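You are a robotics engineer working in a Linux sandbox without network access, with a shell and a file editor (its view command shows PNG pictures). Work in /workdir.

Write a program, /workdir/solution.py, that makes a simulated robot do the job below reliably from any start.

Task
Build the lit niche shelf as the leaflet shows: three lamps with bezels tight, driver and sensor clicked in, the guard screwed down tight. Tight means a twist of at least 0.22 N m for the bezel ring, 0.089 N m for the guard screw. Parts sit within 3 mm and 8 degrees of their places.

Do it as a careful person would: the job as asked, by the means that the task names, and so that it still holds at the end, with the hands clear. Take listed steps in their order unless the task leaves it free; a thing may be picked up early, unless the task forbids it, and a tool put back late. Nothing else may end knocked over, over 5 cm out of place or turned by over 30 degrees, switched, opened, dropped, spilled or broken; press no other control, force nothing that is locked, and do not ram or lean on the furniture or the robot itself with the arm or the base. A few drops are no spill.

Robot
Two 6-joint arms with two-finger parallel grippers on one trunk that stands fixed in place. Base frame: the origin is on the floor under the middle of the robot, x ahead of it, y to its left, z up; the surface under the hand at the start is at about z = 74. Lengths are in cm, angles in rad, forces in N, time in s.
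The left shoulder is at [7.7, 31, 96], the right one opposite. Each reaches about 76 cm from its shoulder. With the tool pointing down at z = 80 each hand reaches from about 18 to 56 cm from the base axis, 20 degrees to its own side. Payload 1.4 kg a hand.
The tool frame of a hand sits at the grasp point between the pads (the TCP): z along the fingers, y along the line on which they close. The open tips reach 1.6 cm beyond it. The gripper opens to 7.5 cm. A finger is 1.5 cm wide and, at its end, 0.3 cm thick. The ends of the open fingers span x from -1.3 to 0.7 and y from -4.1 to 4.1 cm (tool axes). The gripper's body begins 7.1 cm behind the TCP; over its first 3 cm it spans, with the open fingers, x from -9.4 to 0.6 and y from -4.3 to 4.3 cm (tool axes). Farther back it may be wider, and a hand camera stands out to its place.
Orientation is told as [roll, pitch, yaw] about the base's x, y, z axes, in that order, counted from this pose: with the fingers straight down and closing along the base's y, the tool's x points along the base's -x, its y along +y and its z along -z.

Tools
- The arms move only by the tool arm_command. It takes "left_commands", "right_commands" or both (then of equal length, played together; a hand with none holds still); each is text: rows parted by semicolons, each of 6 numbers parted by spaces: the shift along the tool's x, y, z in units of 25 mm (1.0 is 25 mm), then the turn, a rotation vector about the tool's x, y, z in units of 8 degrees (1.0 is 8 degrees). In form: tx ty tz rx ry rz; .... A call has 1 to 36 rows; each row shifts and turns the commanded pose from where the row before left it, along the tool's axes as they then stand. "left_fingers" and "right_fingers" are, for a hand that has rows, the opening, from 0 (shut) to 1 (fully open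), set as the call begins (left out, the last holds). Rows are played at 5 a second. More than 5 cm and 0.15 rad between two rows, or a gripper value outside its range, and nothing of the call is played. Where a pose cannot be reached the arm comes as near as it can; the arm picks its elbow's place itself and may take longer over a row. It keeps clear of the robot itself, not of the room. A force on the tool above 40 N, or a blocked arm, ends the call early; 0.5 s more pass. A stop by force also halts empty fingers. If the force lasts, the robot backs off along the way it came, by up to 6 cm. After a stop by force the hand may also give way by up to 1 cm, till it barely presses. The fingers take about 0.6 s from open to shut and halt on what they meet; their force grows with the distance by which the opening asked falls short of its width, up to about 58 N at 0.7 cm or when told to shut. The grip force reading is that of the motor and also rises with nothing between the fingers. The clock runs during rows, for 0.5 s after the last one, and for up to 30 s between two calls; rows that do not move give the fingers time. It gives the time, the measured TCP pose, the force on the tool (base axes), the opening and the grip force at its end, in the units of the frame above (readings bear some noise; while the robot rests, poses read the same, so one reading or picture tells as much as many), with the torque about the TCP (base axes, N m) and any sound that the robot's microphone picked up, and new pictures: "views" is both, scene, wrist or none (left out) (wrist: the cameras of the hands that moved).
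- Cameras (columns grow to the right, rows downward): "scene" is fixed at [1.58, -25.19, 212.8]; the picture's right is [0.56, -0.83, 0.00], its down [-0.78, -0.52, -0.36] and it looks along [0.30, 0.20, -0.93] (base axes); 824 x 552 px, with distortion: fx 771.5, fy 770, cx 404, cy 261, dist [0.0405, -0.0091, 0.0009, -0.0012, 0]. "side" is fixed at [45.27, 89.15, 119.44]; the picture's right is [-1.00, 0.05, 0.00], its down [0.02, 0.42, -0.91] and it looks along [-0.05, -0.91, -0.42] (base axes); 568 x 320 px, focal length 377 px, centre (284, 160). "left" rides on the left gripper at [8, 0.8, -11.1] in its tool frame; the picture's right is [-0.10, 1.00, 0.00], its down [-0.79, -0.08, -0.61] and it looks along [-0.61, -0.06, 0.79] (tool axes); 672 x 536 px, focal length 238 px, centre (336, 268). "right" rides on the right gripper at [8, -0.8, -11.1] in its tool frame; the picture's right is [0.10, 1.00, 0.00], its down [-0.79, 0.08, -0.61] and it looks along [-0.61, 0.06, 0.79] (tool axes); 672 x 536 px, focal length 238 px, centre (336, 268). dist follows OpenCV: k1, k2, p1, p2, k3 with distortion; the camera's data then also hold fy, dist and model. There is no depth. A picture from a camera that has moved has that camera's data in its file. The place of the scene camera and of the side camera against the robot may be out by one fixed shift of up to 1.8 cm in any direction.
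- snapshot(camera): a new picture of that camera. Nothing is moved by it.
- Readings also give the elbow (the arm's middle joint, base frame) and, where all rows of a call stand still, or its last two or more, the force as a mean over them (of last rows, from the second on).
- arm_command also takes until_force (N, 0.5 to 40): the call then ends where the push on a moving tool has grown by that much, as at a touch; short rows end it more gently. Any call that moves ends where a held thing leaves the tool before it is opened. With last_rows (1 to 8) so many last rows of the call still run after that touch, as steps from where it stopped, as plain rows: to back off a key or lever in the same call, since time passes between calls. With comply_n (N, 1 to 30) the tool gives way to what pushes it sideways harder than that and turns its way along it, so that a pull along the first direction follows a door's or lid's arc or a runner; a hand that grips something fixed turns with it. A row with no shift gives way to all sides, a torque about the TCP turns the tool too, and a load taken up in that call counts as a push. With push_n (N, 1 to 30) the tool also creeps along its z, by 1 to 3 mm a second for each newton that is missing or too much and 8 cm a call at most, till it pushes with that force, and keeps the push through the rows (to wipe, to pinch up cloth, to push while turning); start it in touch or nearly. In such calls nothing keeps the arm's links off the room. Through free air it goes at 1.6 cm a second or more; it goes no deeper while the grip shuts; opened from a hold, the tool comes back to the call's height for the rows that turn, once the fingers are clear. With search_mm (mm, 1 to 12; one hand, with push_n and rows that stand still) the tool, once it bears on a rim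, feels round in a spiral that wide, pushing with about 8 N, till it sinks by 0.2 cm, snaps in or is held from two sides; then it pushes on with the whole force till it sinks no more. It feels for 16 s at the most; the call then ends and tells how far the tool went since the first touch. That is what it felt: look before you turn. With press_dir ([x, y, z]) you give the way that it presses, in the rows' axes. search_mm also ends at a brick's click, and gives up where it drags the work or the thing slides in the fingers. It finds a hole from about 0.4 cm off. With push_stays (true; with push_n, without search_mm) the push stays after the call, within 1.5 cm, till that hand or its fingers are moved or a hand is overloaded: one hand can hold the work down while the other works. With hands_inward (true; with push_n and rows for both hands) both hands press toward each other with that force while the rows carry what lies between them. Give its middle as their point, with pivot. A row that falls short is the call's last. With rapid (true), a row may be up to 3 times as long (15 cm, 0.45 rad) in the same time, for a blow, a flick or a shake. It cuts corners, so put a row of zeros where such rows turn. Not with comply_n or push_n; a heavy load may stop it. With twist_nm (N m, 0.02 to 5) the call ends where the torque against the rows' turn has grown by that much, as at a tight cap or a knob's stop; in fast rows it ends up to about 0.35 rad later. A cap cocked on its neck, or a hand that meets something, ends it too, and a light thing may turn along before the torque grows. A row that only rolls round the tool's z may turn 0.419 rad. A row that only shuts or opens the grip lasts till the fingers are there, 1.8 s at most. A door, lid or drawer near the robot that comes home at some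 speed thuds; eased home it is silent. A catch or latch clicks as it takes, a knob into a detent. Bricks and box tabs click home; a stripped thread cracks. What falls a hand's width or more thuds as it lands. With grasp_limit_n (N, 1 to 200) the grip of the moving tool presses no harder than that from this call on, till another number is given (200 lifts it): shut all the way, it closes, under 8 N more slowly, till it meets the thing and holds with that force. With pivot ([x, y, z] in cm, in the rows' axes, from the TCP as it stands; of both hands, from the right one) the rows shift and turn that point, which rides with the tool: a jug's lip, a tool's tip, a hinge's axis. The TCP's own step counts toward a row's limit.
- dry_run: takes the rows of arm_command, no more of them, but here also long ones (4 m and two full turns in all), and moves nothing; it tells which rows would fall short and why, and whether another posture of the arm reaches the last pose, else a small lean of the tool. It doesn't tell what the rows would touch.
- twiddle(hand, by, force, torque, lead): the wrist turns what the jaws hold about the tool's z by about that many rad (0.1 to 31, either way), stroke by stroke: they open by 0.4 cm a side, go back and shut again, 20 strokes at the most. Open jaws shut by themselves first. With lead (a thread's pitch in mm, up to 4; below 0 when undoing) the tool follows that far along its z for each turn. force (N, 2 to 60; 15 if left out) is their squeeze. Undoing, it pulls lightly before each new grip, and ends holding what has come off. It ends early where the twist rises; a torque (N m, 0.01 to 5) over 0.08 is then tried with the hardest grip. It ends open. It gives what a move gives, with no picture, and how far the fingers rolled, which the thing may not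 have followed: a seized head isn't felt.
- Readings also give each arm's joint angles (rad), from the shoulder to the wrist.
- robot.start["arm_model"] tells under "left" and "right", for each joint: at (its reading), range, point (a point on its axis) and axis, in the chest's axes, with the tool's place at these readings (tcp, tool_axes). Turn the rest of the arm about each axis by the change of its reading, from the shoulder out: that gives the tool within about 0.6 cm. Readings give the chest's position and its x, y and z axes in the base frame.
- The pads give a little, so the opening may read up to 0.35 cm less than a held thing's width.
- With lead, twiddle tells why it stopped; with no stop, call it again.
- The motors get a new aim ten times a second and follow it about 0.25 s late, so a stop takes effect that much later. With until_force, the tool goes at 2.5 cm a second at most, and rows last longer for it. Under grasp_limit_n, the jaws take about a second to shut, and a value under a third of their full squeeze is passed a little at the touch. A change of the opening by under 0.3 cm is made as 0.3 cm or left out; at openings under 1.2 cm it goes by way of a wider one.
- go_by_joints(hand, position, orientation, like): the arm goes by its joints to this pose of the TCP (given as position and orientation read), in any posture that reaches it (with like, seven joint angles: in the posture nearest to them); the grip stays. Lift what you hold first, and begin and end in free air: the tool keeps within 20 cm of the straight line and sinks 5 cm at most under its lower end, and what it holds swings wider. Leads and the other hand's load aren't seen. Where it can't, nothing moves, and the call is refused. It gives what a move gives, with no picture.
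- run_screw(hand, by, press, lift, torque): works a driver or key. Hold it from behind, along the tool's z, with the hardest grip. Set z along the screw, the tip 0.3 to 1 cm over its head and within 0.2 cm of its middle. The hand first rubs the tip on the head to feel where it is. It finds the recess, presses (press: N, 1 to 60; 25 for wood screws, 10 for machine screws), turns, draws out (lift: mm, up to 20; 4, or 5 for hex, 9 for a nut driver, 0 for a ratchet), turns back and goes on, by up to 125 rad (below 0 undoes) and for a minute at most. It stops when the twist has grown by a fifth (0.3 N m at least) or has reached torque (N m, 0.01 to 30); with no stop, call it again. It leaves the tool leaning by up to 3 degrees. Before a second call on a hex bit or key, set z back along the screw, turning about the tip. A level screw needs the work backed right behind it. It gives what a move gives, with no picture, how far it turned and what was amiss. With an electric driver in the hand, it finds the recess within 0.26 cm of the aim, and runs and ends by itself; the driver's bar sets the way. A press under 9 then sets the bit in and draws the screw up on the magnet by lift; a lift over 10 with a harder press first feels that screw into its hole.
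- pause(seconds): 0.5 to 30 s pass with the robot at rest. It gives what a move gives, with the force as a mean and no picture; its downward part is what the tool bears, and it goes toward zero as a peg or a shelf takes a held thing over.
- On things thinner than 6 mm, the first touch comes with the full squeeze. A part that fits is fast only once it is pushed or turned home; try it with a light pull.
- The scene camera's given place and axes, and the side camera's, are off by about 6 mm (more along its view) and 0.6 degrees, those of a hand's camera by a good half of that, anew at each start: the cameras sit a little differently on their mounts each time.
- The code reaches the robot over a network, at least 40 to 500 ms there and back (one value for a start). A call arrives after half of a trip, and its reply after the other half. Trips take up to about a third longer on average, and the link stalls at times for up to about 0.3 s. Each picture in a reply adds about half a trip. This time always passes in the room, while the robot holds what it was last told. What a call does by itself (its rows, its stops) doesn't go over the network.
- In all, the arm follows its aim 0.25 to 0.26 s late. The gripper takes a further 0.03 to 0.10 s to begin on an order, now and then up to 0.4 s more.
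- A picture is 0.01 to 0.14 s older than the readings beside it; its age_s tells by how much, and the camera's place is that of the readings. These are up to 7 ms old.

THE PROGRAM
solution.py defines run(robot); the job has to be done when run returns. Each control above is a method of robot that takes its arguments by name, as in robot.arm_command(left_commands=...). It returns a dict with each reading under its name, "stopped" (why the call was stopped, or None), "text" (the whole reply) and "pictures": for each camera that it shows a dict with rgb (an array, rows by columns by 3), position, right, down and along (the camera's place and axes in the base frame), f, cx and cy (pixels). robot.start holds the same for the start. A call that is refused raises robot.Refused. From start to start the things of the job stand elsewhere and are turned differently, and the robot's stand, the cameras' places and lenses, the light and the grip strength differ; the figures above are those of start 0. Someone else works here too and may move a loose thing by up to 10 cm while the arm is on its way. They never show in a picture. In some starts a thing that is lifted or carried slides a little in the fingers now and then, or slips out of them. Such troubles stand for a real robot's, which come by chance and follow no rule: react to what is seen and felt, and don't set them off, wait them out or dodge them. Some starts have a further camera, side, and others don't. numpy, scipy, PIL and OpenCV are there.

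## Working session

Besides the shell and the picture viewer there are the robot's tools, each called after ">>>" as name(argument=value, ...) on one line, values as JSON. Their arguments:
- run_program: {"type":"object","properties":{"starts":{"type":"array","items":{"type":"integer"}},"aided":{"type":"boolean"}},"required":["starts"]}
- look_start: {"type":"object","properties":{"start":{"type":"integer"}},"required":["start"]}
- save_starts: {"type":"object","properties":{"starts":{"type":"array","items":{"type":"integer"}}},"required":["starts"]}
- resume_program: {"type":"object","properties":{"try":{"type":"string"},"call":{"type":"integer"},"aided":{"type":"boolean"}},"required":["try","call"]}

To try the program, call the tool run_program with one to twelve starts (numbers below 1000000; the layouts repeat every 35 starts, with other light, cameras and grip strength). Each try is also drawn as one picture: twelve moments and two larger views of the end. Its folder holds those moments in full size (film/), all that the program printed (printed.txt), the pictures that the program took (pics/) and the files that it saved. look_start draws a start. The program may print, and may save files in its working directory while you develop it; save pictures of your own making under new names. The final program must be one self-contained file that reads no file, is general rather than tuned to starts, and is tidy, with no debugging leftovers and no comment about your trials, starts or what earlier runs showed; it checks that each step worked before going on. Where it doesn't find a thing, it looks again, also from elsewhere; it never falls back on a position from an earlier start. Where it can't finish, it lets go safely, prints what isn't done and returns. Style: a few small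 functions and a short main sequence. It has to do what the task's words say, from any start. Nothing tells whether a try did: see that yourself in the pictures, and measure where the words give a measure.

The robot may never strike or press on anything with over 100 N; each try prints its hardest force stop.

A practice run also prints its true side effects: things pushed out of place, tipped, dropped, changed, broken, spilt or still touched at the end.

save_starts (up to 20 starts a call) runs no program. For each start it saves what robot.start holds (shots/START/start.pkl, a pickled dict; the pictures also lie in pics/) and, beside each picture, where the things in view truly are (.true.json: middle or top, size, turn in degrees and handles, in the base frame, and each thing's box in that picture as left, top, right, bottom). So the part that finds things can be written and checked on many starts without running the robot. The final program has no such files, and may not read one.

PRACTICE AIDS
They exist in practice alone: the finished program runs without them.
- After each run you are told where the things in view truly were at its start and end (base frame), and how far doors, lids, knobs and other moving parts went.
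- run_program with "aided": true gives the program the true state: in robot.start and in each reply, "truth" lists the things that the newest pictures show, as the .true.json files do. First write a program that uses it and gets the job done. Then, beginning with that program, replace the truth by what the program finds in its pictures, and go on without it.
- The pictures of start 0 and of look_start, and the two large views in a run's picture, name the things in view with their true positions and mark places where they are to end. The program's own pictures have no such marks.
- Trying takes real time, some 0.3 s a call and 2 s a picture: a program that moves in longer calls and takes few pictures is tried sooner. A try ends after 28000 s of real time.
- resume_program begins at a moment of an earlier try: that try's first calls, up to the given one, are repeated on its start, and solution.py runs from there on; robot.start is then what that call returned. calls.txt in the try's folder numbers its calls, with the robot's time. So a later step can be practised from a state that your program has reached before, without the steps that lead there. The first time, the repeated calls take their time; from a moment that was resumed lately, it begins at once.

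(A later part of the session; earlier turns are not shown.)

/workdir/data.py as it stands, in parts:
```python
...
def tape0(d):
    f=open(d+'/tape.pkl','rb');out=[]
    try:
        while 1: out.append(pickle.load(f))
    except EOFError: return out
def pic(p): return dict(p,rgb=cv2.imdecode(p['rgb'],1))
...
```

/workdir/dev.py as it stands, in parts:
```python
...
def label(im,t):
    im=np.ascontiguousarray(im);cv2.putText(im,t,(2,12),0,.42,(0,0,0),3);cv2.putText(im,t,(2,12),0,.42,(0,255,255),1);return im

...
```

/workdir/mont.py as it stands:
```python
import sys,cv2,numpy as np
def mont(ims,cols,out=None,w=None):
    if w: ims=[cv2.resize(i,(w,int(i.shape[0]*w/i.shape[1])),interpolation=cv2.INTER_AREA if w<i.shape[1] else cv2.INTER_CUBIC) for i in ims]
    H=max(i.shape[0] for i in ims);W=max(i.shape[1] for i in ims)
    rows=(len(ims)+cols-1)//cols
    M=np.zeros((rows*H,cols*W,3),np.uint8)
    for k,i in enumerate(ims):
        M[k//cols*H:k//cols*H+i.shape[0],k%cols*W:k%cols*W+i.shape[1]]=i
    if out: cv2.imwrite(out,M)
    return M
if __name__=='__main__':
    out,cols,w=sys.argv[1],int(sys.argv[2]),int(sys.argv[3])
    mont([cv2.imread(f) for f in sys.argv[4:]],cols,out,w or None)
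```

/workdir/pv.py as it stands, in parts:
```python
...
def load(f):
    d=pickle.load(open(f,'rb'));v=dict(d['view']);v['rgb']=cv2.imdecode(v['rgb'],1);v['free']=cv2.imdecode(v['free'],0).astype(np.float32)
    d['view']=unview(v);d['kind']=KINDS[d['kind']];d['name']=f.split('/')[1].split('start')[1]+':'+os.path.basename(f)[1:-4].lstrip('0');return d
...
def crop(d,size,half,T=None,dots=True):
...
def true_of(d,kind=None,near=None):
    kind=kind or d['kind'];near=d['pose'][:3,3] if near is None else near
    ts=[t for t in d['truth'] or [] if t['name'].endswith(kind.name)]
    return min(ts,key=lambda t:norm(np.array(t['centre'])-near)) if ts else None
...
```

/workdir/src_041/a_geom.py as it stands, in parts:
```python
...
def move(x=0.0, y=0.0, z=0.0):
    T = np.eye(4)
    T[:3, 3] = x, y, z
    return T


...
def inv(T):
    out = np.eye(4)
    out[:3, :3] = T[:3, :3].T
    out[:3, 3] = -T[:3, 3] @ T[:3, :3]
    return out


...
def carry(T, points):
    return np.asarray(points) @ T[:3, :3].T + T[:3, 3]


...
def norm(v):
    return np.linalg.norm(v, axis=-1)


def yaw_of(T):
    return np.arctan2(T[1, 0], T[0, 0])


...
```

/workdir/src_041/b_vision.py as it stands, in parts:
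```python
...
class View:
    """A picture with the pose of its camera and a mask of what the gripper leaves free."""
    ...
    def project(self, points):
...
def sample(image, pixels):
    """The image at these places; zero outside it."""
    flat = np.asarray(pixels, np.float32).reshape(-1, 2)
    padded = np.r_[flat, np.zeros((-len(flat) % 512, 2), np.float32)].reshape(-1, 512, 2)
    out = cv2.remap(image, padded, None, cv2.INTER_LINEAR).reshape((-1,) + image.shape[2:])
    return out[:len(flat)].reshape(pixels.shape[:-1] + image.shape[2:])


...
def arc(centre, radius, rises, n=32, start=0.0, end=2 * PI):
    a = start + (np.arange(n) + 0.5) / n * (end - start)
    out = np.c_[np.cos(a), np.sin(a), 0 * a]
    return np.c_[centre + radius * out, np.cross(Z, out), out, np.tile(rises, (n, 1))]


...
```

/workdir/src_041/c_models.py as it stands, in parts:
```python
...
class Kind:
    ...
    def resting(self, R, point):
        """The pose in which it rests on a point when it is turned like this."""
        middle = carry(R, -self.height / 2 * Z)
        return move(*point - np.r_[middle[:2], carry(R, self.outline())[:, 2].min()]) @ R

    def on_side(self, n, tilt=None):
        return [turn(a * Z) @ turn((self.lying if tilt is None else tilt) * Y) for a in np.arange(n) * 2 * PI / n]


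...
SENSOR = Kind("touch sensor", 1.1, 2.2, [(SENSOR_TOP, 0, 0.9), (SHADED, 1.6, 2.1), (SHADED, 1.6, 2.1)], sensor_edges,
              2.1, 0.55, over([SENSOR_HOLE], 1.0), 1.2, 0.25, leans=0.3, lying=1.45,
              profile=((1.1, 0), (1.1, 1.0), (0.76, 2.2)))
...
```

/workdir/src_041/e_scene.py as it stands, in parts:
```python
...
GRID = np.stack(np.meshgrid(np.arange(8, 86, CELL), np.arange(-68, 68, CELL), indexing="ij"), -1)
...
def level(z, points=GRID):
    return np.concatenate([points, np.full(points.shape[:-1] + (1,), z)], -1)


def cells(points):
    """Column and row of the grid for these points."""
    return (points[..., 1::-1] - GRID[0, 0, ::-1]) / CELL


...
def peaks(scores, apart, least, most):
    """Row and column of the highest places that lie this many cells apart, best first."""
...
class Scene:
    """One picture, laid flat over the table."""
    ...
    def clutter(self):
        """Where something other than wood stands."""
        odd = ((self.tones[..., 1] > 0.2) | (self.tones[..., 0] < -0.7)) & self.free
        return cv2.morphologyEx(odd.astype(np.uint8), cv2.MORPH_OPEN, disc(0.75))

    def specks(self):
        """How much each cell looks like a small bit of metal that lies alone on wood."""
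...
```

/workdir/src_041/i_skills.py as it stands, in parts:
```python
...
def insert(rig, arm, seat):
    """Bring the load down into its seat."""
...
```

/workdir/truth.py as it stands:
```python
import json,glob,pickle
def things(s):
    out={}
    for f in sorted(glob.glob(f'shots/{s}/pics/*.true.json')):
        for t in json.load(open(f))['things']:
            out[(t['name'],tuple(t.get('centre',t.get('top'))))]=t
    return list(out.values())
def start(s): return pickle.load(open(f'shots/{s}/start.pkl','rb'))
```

```bash
cd /workdir && rm -f v/a.png && cat > t64.py <<'E'
from pv import *
fs=[]
for s,ns in ((0,(1367,1371,1390,1392,1419,1423)),(7,(813,817,835,837,864)),(22,(763,767,801,803,830))):
    for n in ns: fs+=glob.glob(f'runs/041_start{s}/p{n:04d}*sensor.pkl')
ims=[]
for f in fs:
    d=load(f);t=true_of(d);T=d['pose'].copy()
    print(d['name'],t and (t['centre'],t.get('size'),{k:v for k,v in t.items() if k not in('centre','size','name','box')}))
    ims.append(crop(d,190,36,dots=False))
mont(ims,6,'v/a.png')
E
python3 t64.py | cut -c1-220; cat data.py dev.py | head -60
```

```text
0:1367_examine_sensor ([50.3, -47.8, 75.1], [2.2, 2.2, 2.2], {'yaw': 146.0, 'tilt': 180, 'foot_top_z': [74.0, 76.2]})
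0:1371_hover_sensor ([50.3, -47.8, 75.1], [2.2, 2.2, 2.2], {'yaw': 146.0, 'tilt': 180, 'foot_top_z': [74.0, 76.2]})
0:1390_examine_sensor ([50.3, -13.3, 75.1], [2.2, 2.2, 2.2], {'yaw': 6.0, 'tilt': 90, 'foot_top_z': [73.8, 76.4]})
0:1392_examine_sensor ([50.3, -13.3, 75.1], [2.2, 2.2, 2.2], {'yaw': 6.0, 'tilt': 90, 'foot_top_z': [73.8, 76.4]})
0:1419_examine_sensor ([50.3, -13.3, 75.1], [2.2, 2.2, 2.2], {'yaw': 6.0, 'tilt': 90, 'foot_top_z': [73.8, 76.4]})
0:1423_examine_sensor ([50.3, -13.3, 75.1], [2.2, 2.2, 2.2], {'yaw': 6.0, 'tilt': 90, 'foot_top_z': [73.8, 76.4]})
7:813_examine_sensor ([44.8, -38.5, 75.1], [2.2, 2.2, 2.2], {'yaw': 165.0, 'tilt': 180, 'foot_top_z': [74.0, 76.2]})
7:817_hover_sensor ([44.8, -38.5, 75.1], [2.2, 2.2, 2.2], {'yaw': 165.0, 'tilt': 180, 'foot_top_z': [74.0, 76.2]})
7:835_examine_sensor ([28.9, -36.5, 75.0], [2.2, 2.2, 2.2], {'yaw': -137.0, 'tilt': 74, 'foot_top_z': [73.4, 76.6]})
7:837_examine_sensor ([28.9, -36.5, 75.0], [2.2, 2.2, 2.2], {'yaw': -137.0, 'tilt': 74, 'foot_top_z': [73.4, 76.6]})
7:864_examine_sensor ([28.9, -36.5, 75.0], [2.2, 2.2, 2.2], {'yaw': -137.0, 'tilt': 74, 'foot_top_z': [73.4, 76.6]})
22:763_examine_sensor ([51.7, -47.9, 75.1], [2.2, 2.2, 2.2], {'yaw': -56.0, 'tilt': 180, 'foot_top_z': [74.0, 76.2]})
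22:767_hover_sensor ([51.7, -47.9, 75.1], [2.2, 2.2, 2.2], {'yaw': -56.0, 'tilt': 180, 'foot_top_z': [74.0, 76.2]})
22:801_examine_sensor ([33.9, -41.1, 75.1], [2.2, 2.2, 2.2], {'yaw': 163.0, 'tilt': 90, 'foot_top_z': [74.0, 76.3]})
22:803_examine_sensor ([33.9, -41.1, 75.1], [2.2, 2.2, 2.2], {'yaw': 163.0, 'tilt': 90, 'foot_top_z': [74.0, 76.3]})
22:830_examine_sensor ([33.9, -41.1, 75.1], [2.2, 2.2, 2.2], {'yaw': 163.0, 'tilt': 90, 'foot_top_z': [74.0, 76.3]})
from dev import *
KINDS={k.name:k for k in PARTS}
def tape0(d):
    f=open(d+'/tape.pkl','rb');out=[]
    try:
        while 1: out.append(pickle.load(f))
    except EOFError: return out
def pic(p): return dict(p,rgb=cv2.imdecode(p['rgb'],1))
def read_pose(r,side):
    M=move(*r[side+'_position']);M[:3,:3]=Rotation.from_euler('xyz',r[side+'_orientation']).as_matrix();return M@DOWN
def true_pose(t):
    k=KINDS.get(t['name']);T=move(*t['centre'][:2],t['foot_top_z'][1])@turn(np.radians(t['yaw'])*Z)
    return T@move(y=-.65) if k is HOUSING else T
def unview(d):
    v=View.__new__(View);v.__dict__=dict(d)
    v.image=cv2.GaussianBlur(v.rgb.astype(np.float32),(0,0),.6);return v
class Played:
    """offline robot that serves a tape"""
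    Refused=KeyError
    def __init__(self,run):
        self.tape=tape0(glob.glob('runs/'+run)[0]);self.n=0;self.start=self.serve('start')
    def serve(self,name):
        was,a,r=self.tape[self.n];assert was==name,(was,name,self.n);self.n+=1
        return dict(r,pictures={c:pic(p) for c,p in r.get('pictures',{}).items()})
    def __getattr__(self,name): return lambda **a:self.serve(name)
# offline helpers: exec the sources
import glob,pickle,sys,json
for _f in sorted(glob.glob('/workdir/src/[a-x]_*.py')): exec(compile(open(_f).read(),_f,'exec'))
from mont import mont
from truth import things,start
np.set_printoptions(precision=3,suppress=True,linewidth=190)
def overlay(view,E,T,agrees=None,s=3,pad=12,size=None):
    u=view.project(carry(T,E[:,:3]));H,W=view.rgb.shape[:2]
    x0,y0=np.clip(u.min(0)-pad,0,[W-20,H-20]).astype(int);x1,y1=np.clip(u.max(0)+pad,[x0+20,y0+20],[W,H]).astype(int)
    if size: s=size/max(x1-x0,y1-y0)
    im=cv2.resize(view.rgb[y0:y1,x0:x1,::-1],None,fx=s,fy=s,interpolation=cv2.INTER_CUBIC)
    for i,v in enumerate(u):
        c=(0,255,0) if agrees is None or agrees[i] else (0,0,255)
        if abs(v).max()<3000: cv2.circle(im,tuple(np.round(((v-[x0,y0]+.5)*s-.5)*16).astype(int)),14,c,-1,cv2.LINE_AA,4)
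    return im
def label(im,t):
    im=np.ascontiguousarray(im);cv2.putText(im,t,(2,12),0,.42,(0,0,0),3);cv2.putText(im,t,(2,12),0,.42,(0,255,255),1);return im

LOG=[]
def trace(*a): LOG.append(a)
class Fake:
    def __init__(self,s): self.start=start(s)
```

View /workdir/v/a.png

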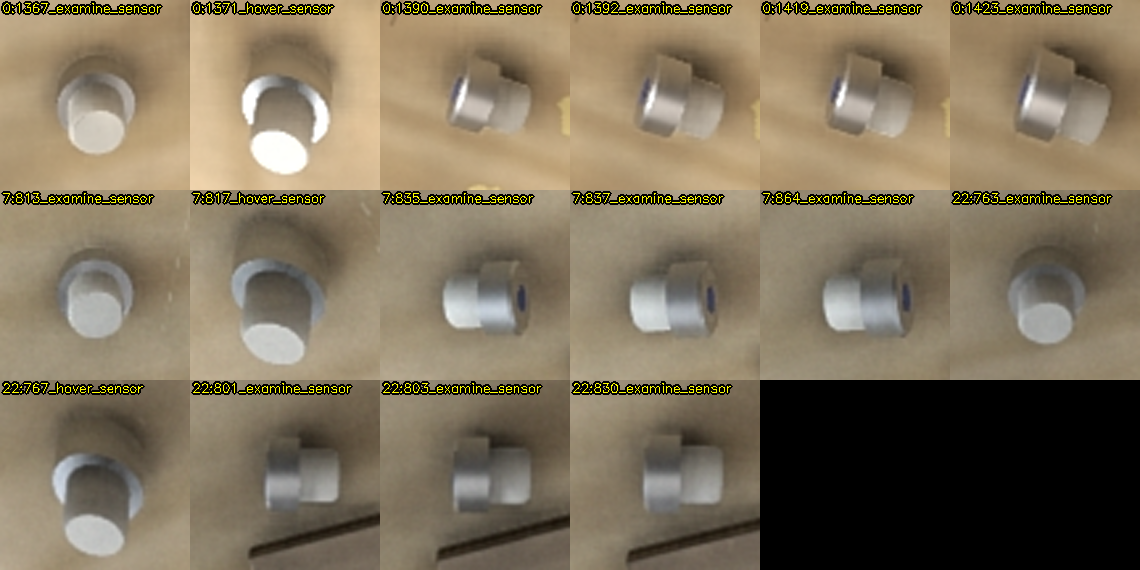

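```bash
cd /workdir && rm -f v/a.png && cat > t65.py <<'E'
from pv import *
import time
def blueness(view, point):
    blue = np.log((view.image[..., 2] + 8) / (view.image[..., 0] + 8))
    around = sample(blue, view.project(carry(move(*point), arc(0*Z, 3.0, Z)[:, :3])))
    return (blue - np.median(around)) * view.free
def paint_sensor(view, T, middle):
    ring, eye, image = arc(0 * Z, 1, Z, 24)[:, :3], carry(inv(T), view.eye), np.zeros((320, 320), np.uint8)
    sight = (T[:3, 3] - view.eye) / norm(T[:3, 3] - view.eye)
    for radius, top, bottom in [(0.77, -1.0, -2.2), (1.08, 0, -1.0)][::1 if eye[2] > -1 else -1]:
        upper, lower = radius * ring + top * Z, radius * ring + bottom * Z
        sides = [(np.array([upper[k], lower[k], lower[k - 1], upper[k - 1]]), ring[k] + ring[k - 1]) for k in range(24)]
        for corners, out in sides + [(upper, Z), (lower, -Z), (0.375 * ring, Z)][:2 + (top == 0)]:
            if (eye - corners[0]) @ out > 0:
                n = T[:3, :3] @ out / norm(out)
                up = n[2] if top else (sight - 2 * (sight @ n) * n)[2]
                blue = 250 if norm(corners[0]) < 0.5 else np.interp(up, [-0.3, 0.8], [15, 100 if top else 120])
                cv2.fillConvexPoly(image, (4 * (view.project(carry(T, corners)) - middle + 40)).astype(np.int32), blue)
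    return cv2.GaussianBlur(cv2.resize(image, (80, 80), interpolation=cv2.INTER_AREA).astype(np.float32), (0, 0), 1.0)
if __name__=='__main__':
  ims=[]
  for s,n,tilt,yaws in ((0,1390,90,None),(0,1423,90,None),(7,835,74,None),(7,864,74,None),(22,801,90,None),(22,830,90,None)):
    d=load(glob.glob(f'runs/041_start{s}/p{n:04d}*sensor.pkl')[0]);v=d['view'];t=true_of(d)
    foot=np.r_[t['centre'][:2],74];B=blueness(v,foot);best=None
    for R in SENSOR.on_side(36,np.radians(tilt)):
        T=SENSOR.resting(R,foot);m=v.project(carry(T,-1.1*Z)).round();P=paint_sensor(v,T,m)
        W=cv2.getRectSubPix(B.astype(np.float32),(120,120),tuple(m-.5));S=cv2.matchTemplate(W,P,cv2.TM_CCOEFF_NORMED)
        if best is None or S.max()>best[0]: k=np.unravel_index(S.argmax(),S.shape);best=(S.max(),P,W[k[0]:k[0]+80,k[1]:k[1]+80],np.degrees(yaw_of(R)))
    print(s,n,best[0],best[3],t['yaw'],np.polyfit(best[1].ravel(),best[2].ravel(),1))
    for im in (best[1]*1.5+30,best[2]*450+30): ims.append(cv2.resize(cv2.cvtColor(np.clip(im,0,255).astype(np.uint8),cv2.COLOR_GRAY2BGR),(180,180),interpolation=cv2.INTER_CUBIC))
  mont(ims,6,'v/a.png')
E
python3 t65.py
```

```text
0 1390 0.895259 -80.00000000000003 6.0 [0.003 0.006]
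0 1423 0.9065379 -80.00000000000003 6.0 [0.003 0.004]
7 835 0.9030948 80.0 -137.0 [ 0.003 -0.006]
7 864 0.9125415 90.0 -137.0 [ 0.003 -0.01 ]
22 801 0.79171205 -110.0 163.0 [ 0.003 -0.008]
22 830 0.8087776 -100.0 163.0 [ 0.003 -0.004]
```

View /workdir/v/a.png

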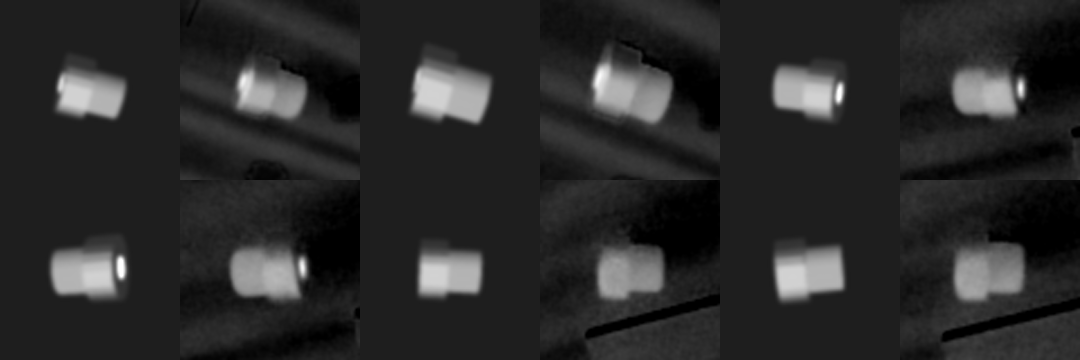

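```bash
cd /workdir && ls -la runs/041_start20/tape.pkl; grep -n "examine guard screw" runs/041_start20/out.txt | sed 's/  */ /g' | cut -c1-120 | head -24; echo; sed -n 1,200p runs/041_start34/out.txt | grep -v "learn\|shelf 1.2" | sed 's/  */ /g' | cut -c1-190 | head -48; echo; grep -n "diffuser\|shove" runs/041_start22/out.txt | grep "examine\|plan\|TROUBLE\|shove " | sed 's/  */ /g' | cut -c1-170 | head -14
```

```text
-rw-r--r-- 1 agent agent 71178300 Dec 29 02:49 runs/041_start20/tape.pkl
134: 154 examine guard screw right [ 40.5 -34.6 74.5] 0.51 [-0.2 0.1 -0.2] tilt 80.0
141: 166 examine guard screw right [ 40.2 -34.5 74.3] 0.46 [-0.1 -0.1 0.2] tilt 80.0
152: 188 examine guard screw right [ 48.4 -34.3 74.2] 0.48 [ 0. -0.4 0.1] tilt 80.0
407: 530 examine guard screw right [ 32.4 -15.9 74.5] 0.19 [-0.2 -0.1 0.7] tilt 80.0
410: 536 examine guard screw left [40.5 31.6 74.5] 0.34 [-1.2 0.2 1.8] tilt 80.0
411: 542 examine guard screw right [ 56.8 -39.6 73.6] 0.26 [1.3 0.7 0.7] tilt 80.0
412: 546 examine guard screw left [78.2 6. 73.6] 0.03 [2.4 1.7 1.1] tilt 80.0
413: 550 examine guard screw left [31.7 9.8 76.4] 0.17 [-3.7 2.9 0.5] tilt 80.0
414: 552 examine guard screw left [31.5 19.5 76.4] 0.09 [-1.1 -1.7 0.7] tilt 80.0
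417: 556 examine guard screw left [32.2 0.4 76.4] 0.39 [-2. 0.9 1. ] tilt 0.0
424: 571 examine guard screw left [30.2 1.2 77.5] 0.42 [-0. 0.5 0.6] tilt 80.0
431: 585 examine guard screw left [40.5 31.6 74.5] 0.31 [-1.1 0.2 1.6] tilt 80.0
432: 589 examine guard screw right [ 32.4 -15.9 74.5] 0.18 [-0.2 -0.1 0.7] tilt 80.0
435: 593 examine guard screw right [ 44.3 -27.5 74.5] 0.36 [-0.2 0.4 2. ] tilt 0.0
436: 597 examine guard screw right [ 56.8 -39.6 73.6] 0.28 [-0.2 0.8 1.2] tilt 80.0
437: 603 examine guard screw left [31.7 9.8 76.4] 0.13 [-3.7 3.4 0.6] tilt 80.0
438: 605 examine guard screw left [31.5 19.5 76.4] 0.1 [-1.6 -1.9 1.2] tilt 0.0
441: 609 examine guard screw left [30.2 1.8 78.1] 0.44 [ 0.1 -0. -0.2] tilt 80.0

 0 camera left 0.918918918918919 [ 0.5 -0.4 -0.2 -0. 0. 0. ]
 0 camera right 0.9662162162162162 [-0.1 0.1 -0.2 0. 0. 0. ]
 3 scene shelf 0.7170731707317073
 5 shelf 3 284 0.9
 17 ===== shelf at 42 02:14:44 cpu 3
 17 goal [38. 0.2 76.8] 1.5707963267948966 from [56.1 -4. 76.8] -0.25798667369720574
 22 examine light module left [40. 14.6 75.2] 1.0 [ 0.6 -0.2 -0.2] tilt 0.0
 22 plan light module [40.6 14.4 76.2] tilt 0.0 left direct inf best 4.0 take 0.0 hand tilt 0.0 (array([33.8, 15. , 76.4]), np.float64(0.0))
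 24 track light module 0.99 [-0. 0. -0.] tilt 0.0
 25 rehearse [ 0.9 0.3 3.2 -0.7 -0.2 -0. ]
 26 rehearse [-0.6 -0.9 0.5 -0. -0.2 0. ]
 27 track light module 0.95 [ 0. 0. -0.1] tilt 0.0
 28 lowered [ 0.8 -1.5 -1.2 0. 0.2 0. ]
 30 shut 4.06 27.1
 39 plan shelf [56.1 -4. 76.8] tilt 0.0 right direct 4.8 best 4.8 take 1.9 hand tilt 24.0 None
 42 rehearse [-0.4 -2.2 -2.1 0. 0.5 -0.2]
 43 rehearse [ 0.9 0.4 1.5 0.1 0. -0. ]
 44 lowered [ 0.4 2.1 4.1 0.3 -0.3 0.1]
 47 shut 4.65 43.3
 48 lifted 3.6000092 4.65 [11.2, 7.1, -9.2] [-0.1 0.1 3.6]
 50 set down [ 0. 0.3 1.9 0. -0. -0. ]
 69 ## shelf OK 136
 69 ===== driver0 at 178 02:16:32 cpu 11
 74 examine plug-in driver right [ 48.9 -26.1 76.5] 0.99 [-0.7 0.4 -1. ] tilt 0.0
 74 plan plug-in driver [ 48.2 -25.7 77.1] tilt 0.0 right direct 36.4 best 36.4 take 34.6 hand tilt 18.0 None
 74 shove right [ 47. -26.1 77.1] [-5.6 -2.1 0. ] 30.7 34.0
 76 rehearse [ 0.7 0.4 2.4 0. -0.2 0.1]
 77 shove down [4.4 0.2 4.9]
 78 shove end [ -1. 1.4 -11.1]
 84 examine plug-in driver right [ 43.7 -27.3 75.5] 0.26 [1.7 0.7 0.5] tilt 0.0
 86 examine plug-in driver right [ 48.7 -26.3 76.5] 0.98 [-0.6 0.7 -1. ] tilt 0.0
 86 plan plug-in driver [ 48.1 -25.6 77.1] tilt 0.0 right direct 25.9 best 25.9 take 24.1 hand tilt 18.0 None
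 86 shove right [ 47.1 -26.4 77.1] [-4.6 -3.9 0. ] 34.8 17.0
 88 rehearse [-0.2 -0.5 2.5 0.1 -0.3 -0. ]
 89 shove down [ 0.6 -0.7 6.9]
 90 shove end [ -0.2 1.4 -10.3]
 96 examine plug-in driver right [ 46.2 -34.2 76.5] 0.5 [-0.7 -0. -1.1] tilt 25.0
 98 examine plug-in driver right [ 44.4 -28.7 75.5] 0.9 [ 1. 1.6 -0. ] tilt 28.0
 98 plan plug-in driver [ 44.6 -27.1 76.9] tilt 28.0 right direct 23.0 best 18.5 take 14.4 hand tilt 29.0 (array([ 37.8, -51.8, 77.2]), np.float64(0.0))
 100 track plug-in driver 0.72 [-0.2 -0.7 0.1] tilt 29.0
 101 rehearse [-0.3 0.3 0.6 0.2 -0.1 0.1]
 102 track plug-in driver 0.66 [ 0.2 0.2 -0.4] tilt 23.0
 103 lowered [ 1.1 1.4 1.8 0.2 -0.1 0.2]
 105 shut 3.6 26.3
 117 examine plug-in driver right [ 37.7 -51.8 75.2] 0.99 [-1.4 -0.3 -0.7] tilt 26.0
 117 plan plug-in driver [ 35.8 -51.6 75.9] tilt 26.0 right direct 15.6 best 15.6 take 15.4 hand tilt 27.0 None
 119 track plug-in driver 0.84 [-0.6 -0.4 -0. ] tilt 25.0
 120 rehearse [-0.1 -0.9 0.4 0. -0. 0.1]

208: 211 examine diffuser left [64. 22.6 75.5] 0.94 [-0.2 -0. -0.1] tilt 0.0
209: 211 plan diffuser [63.8 22.6 76. ] tilt 0.0 left direct 4.2 best 4.2 take 1.4 hand tilt 24.0 None
235: 237 examine diffuser left [63.2 32.4 75.5] 0.92 [-0.5 -0.1 -0.2] tilt 0.0
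236: 237 plan diffuser [62.7 32.3 75.9] tilt 0.0 left direct 3.6 best 3.6 take 1.9 hand tilt 18.0 None
263: 263 examine diffuser left [80.3 27.6 74.6] 1.0 [-0.4 -0. -0.1] tilt 0.0
264: 263 plan diffuser [79.9 27.5 75.1] tilt 0.0 left direct inf best inf take inf hand tilt 36.0 None
265: 263 shove left [79.9 27.5 75.1] [-6. 0. 0.] 80.4 54.0
267: 266 shove down [2.3 0.9 7.6]
268: 267 shove end [ 5.9 3. -0.8]
269: 273 examine diffuser left [75.1 27.5 74.5] 0.95 [ 0.2 0.2 -0. ] tilt 0.0
270: 273 plan diffuser [75.2 27.7 75. ] tilt 0.0 left direct inf best inf take inf hand tilt 36.0 None
271: 273 shove left [74.3 28.5 75. ] [-4.6 3.9 0. ] 59.1 46.0
273: 276 shove down [ 4.6 -0.3 10.5]
274: 277 shove end [ 0.9 -2.5 -8.7]
```

```bash
cd /workdir && rm -f v/a.png && cat > t66.py <<'E'
from pv import *
def scenes(run):
    return [(i,pic(r['pictures']['scene'])) for i,(n,a,r) in enumerate(tape0(glob.glob('runs/'+run)[0])) if n=='snapshot']
def flat(S,x0,x1,y0,y1,k=2):
    rgb=sample(S.view.image,S.view.project(level(74.5)))
    a,b=cells(np.array([x0,y0])).astype(int),cells(np.array([x1,y1])).astype(int)
    return cv2.resize(np.clip(rgb[a[1]:b[1],a[0]:b[0],::-1][::-1,::-1],0,255).astype(np.uint8),None,fx=k,fy=k,interpolation=cv2.INTER_CUBIC)
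if __name__=='__main__':
    ims=[]
    sc=scenes('041_start34');print([i for i,_ in sc][:8])
    for i,p in (sc[0],sc[3]): ims.append(label(flat(Scene(View(p)),25,75,-50,25,1.8),f'34:{i}'))
    sc=scenes('041_start20');i,p=[s for s in sc if s[0]>520][0];S=Scene(View(p))
    sp=6*S.specks()
    for at in peaks(sp,4,0.1,22): print(GRID[at],round(float(sp[at]),2),end='; ')
    near=norm(GRID-[69.5,-24])<3;print('\nnear',sp[near].max(),GRID[near][sp[near].argmax()],S.free[near].mean(),S.clutter()[near].mean())
    ims.append(label(flat(S,60,80,-35,-12,5),f'20:{i}'))
    mont(ims,2,'v/a.png')
E
python3 t66.py; python3 - <<'E'
import sys;sys.path.insert(0,'/workdir')
from truth import things
for t in things(34): print(t['name'],t['centre'],t.get('foot_top_z'),t.get('tilt'),t.get('yaw'))
E
```

```text
[3, 20, 39, 72, 82, 94, 115, 157]
[40.   31.25] 1.04; [40.   40.25] 0.88; [ 23.25 -15.75] 0.8; [31.   9.5] 0.71; [ 32.   -15.75] 0.54; [ 56.5 -38.5] 0.54; [ 44.   -27.25] 0.54; [30.75 19.25] 0.52; [31.5  0. ] 0.51; [85.  4.] 0.43; [32. 44.] 0.43; [44.5  38.25] 0.43; [ 20.5 -11. ] 0.42; [32.  36.5] 0.41; [44.   56.25] 0.4; [47. 56.] 0.4; [28.5 20.5] 0.38; [ 71.5 -24. ] 0.38; [30.75 16.5 ] 0.36; [47.25 28.5 ] 0.35; [76.5 10. ] 0.35; [31.    3.25] 0.35; 
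near 0.3800111053925469 [ 71.5 -24. ] 1.0 0.0
niche shelf [56.2, -4.0, 75.4] [74.0, 76.8] 0 -15.0
lamp housing [42.7, 40.6, 76.2] [74.9, 77.5] 0 -91.0
light module [52.7, 37.4, 76.1] [74.8, 77.5] 3 -101.0
diffuser [66.0, 42.1, 75.3] [73.8, 76.7] 17 89.0
lamp housing [42.5, 31.6, 76.2] [74.9, 77.5] 0 -91.0
light module [40.7, 14.3, 75.2] [74.0, 76.4] 0 -83.0
diffuser [60.3, 31.3, 75.5] [74.9, 76.1] 0 -91.0
lamp housing [42.4, 22.6, 76.2] [74.9, 77.5] 0 -91.0
light module [52.9, 24.8, 76.2] [74.8, 77.6] 4 57.0
diffuser [66.2, 17.9, 75.1] [73.9, 76.3] 12 67.0
driver guard [56.1, -27.8, 75.5] [74.9, 76.2] 0 -90.0
bezel ring [41.0, -22.0, 76.0] [74.9, 77.2] 0 -90.0
bezel ring [41.0, -31.0, 76.0] [74.9, 77.2] 0 -90.0
bezel ring [49.6, -44.4, 75.9] [73.8, 78.0] 17 17.0
plug-in driver [49.0, -25.8, 76.6] [75.0, 78.2] 0 -90.0
touch sensor [58.5, -43.2, 76.0] [74.9, 77.1] 0 -59.0
```

View /workdir/v/a.png

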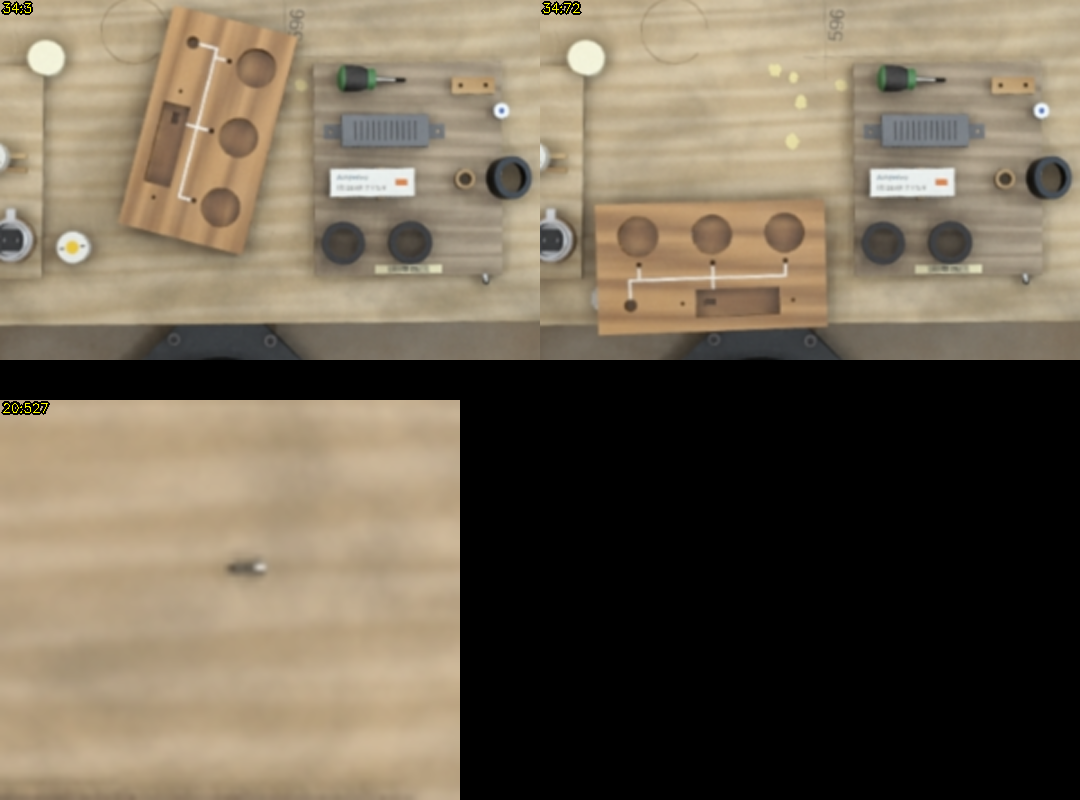

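```bash
cd /workdir && cat runs/04[01]_start*/out.txt | grep " check " | sed 's/[][]/ /g' | python3 -c "
import sys,collections,numpy as np
np.set_printoptions(precision=1,suppress=True,linewidth=200)
D=collections.defaultdict(list)
for l in sys.stdin:
    w=l.split();D[' '.join(w[2:-7])].append([float(x) for x in w[-7:]])
for k,v in D.items():
    v=np.array(v);print(k,len(v));print(' shift',np.sort(np.hypot(v[:,0],v[:,1])));print(' z',np.sort(v[:,3]));print(' tilt',np.sort(np.hypot(v[:,4],v[:,5]))[-8:],'yaw',np.sort(abs(v[:,6]))[-8:])
"; cat runs/041_start*/out.txt | grep "  press " | awk '$NF=="True"{printf "%s ",$3}'; echo; cat runs/041_start*/out.txt | grep TROUBLE | sed 's/^ *[0-9]* *//' | cut -c1-70 | sort | uniq -c | sort -rn | head -20
```

```text
plug-in driver 34
 shift [0.1 0.1 0.2 0.2 0.2 0.2 0.3 0.3 0.3 0.4 0.4 0.4 0.4 0.4 0.4 0.5 0.5 0.5 0.5 0.5 0.5 0.5 0.5 0.5 0.5 0.5 0.5 0.6 0.6 0.8 1.1 1.1 1.1 1.2]
 z [-1.1 -1.  -0.8 -0.8 -0.5 -0.4 -0.4 -0.4 -0.3 -0.3 -0.3 -0.3 -0.3 -0.1 -0.   0.1  0.1  0.3  0.3  0.4  0.4  0.5  0.5  0.6  0.6  0.6  0.6  0.6  0.7  0.7  0.7  0.9  0.9  1. ]
 tilt [0.2 0.2 0.3 0.3 0.3 0.3 0.4 0.4] yaw [0.2 0.2 0.2 0.2 0.2 0.2 0.3 0.3]
driver guard 16
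 shift [0.2 0.3 0.5 0.5 0.6 0.7 0.7 0.7 0.8 0.8 0.9 0.9 1.2 1.3 1.3 1.3]
 z [-1.  -0.9 -0.6 -0.6 -0.6 -0.5 -0.4 -0.3  0.   0.2  0.3  0.3  0.3  0.3  0.5  0.6]
 tilt [0.2 0.2 0.3 0.3 0.3 0.3 0.3 0.4] yaw [0.1 0.1 0.2 0.2 0.2 0.2 0.3 0.4]
guard screw 15
 shift [0.  0.2 0.2 0.2 0.4 0.4 0.5 0.5 0.6 0.7 0.8 0.8 0.8 0.9 1.1]
 z [-0.1 -0.  -0.  -0.  -0.  -0.   0.   0.   0.   0.   0.   0.   0.   0.1  0.1]
 tilt [0. 0. 0. 0. 0. 0. 0. 0.] yaw [0. 0. 0. 0. 0. 0. 0. 0.]
lamp housing 19
 shift [0.1 0.1 0.2 0.2 0.2 0.2 0.3 0.3 0.3 0.3 0.4 0.4 0.6 0.7 0.7 0.9 0.9 1.1 2.9]
 z [-1.4 -1.  -0.9 -0.8 -0.7 -0.7 -0.6 -0.5 -0.5 -0.4 -0.2 -0.2 -0.2 -0.2  0.6  0.6  0.7  1.4  5.9]
 tilt [0.2 0.2 0.2 0.2 0.3 0.4 0.4 7.9] yaw [0.3 0.4 0.5 0.5 0.6 0.6 0.7 0.7]
light module 17
 shift [0.3 0.3 0.4 0.4 0.4 0.5 0.5 0.5 0.6 0.7 0.7 0.7 0.8 0.8 1.1 1.2 1.4]
 z [-0.6 -0.4 -0.4 -0.4 -0.4 -0.3 -0.1  0.2  0.2  0.3  0.4  0.5  0.7  0.9  1.   1.2  2.1]
 tilt [0.2 0.2 0.2 0.2 0.3 0.3 0.4 0.4] yaw [0.5 0.5 0.6 1.  1.1 1.1 1.2 1.2]
diffuser 16
 shift [0.1 0.2 0.4 0.7 1.2 1.2 1.3 1.4 1.4 1.4 1.4 1.6 1.6 1.7 2.1 2.6]
 z [-2.4 -1.9 -1.1 -0.3 -0.2 -0.2  0.2  0.3  0.5  0.5  0.6  0.6  0.6  1.3  1.3  1.7]
 tilt [0.2 0.2 0.2 0.3 0.3 0.3 0.4 0.6] yaw [0. 0. 0. 0. 0. 0. 0. 0.]
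bezel ring 18
 shift [0.1 0.2 0.2 0.4 0.4 0.4 0.4 0.4 0.5 0.6 0.6 0.7 0.8 1.  1.3 1.3 1.4 1.9]
 z [-0.9 -0.7 -0.5 -0.5 -0.4 -0.2 -0.2 -0.1  0.1  0.2  0.2  0.6  0.7  0.8  1.2  1.8  2.3  3.7]
 tilt [0.4 0.4 0.5 0.5 0.5 0.5 0.6 0.8] yaw [0. 0. 0. 0. 0. 0. 0. 0.]
touch sensor 3
 shift [0.3 0.7 2.2]
 z [-0.3 -0.1  0.8]
 tilt [0.2 0.2 0.4] yaw [0. 0. 0.]
15 21 26 21 26 34 15 
     16 TROUBLE in recovery the right arm was stopped: stopped in row 10 (righ
     15 TROUBLE in recovery the shelf is not in sight
     12 TROUBLE the shelf is not where it was
      8 TROUBLE the fingers did not get the guard screw
      8 TROUBLE the bezel ring does not get tight
      7 TROUBLE the guard screw is not where it was
      6 TROUBLE the right arm was stopped: out of reach
      6 TROUBLE no loose touch sensor is in sight
      4 TROUBLE the fingers met something beside the guard screw
      4 TROUBLE the fingers did not get the bezel ring
      3 TROUBLE the light module does not go in
      3 TROUBLE the driver guard can't be taken the right way up
      3 TROUBLE the diffuser can't be taken the right way up
      3 TROUBLE no loose light module is in sight
      2 TROUBLE the left arm was stopped: stopped in row 2 (left hand): the ar
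      2 TROUBLE the lamp housing is not where it was
      2 TROUBLE the guard screw can't be taken the right way up
      2 TROUBLE the bezel ring is not where it was
      2 TROUBLE in recovery the right arm was stopped: stopped in row 9 (right
      1 TROUBLE the right arm was stopped: stopped in row 21 (right hand): the
```

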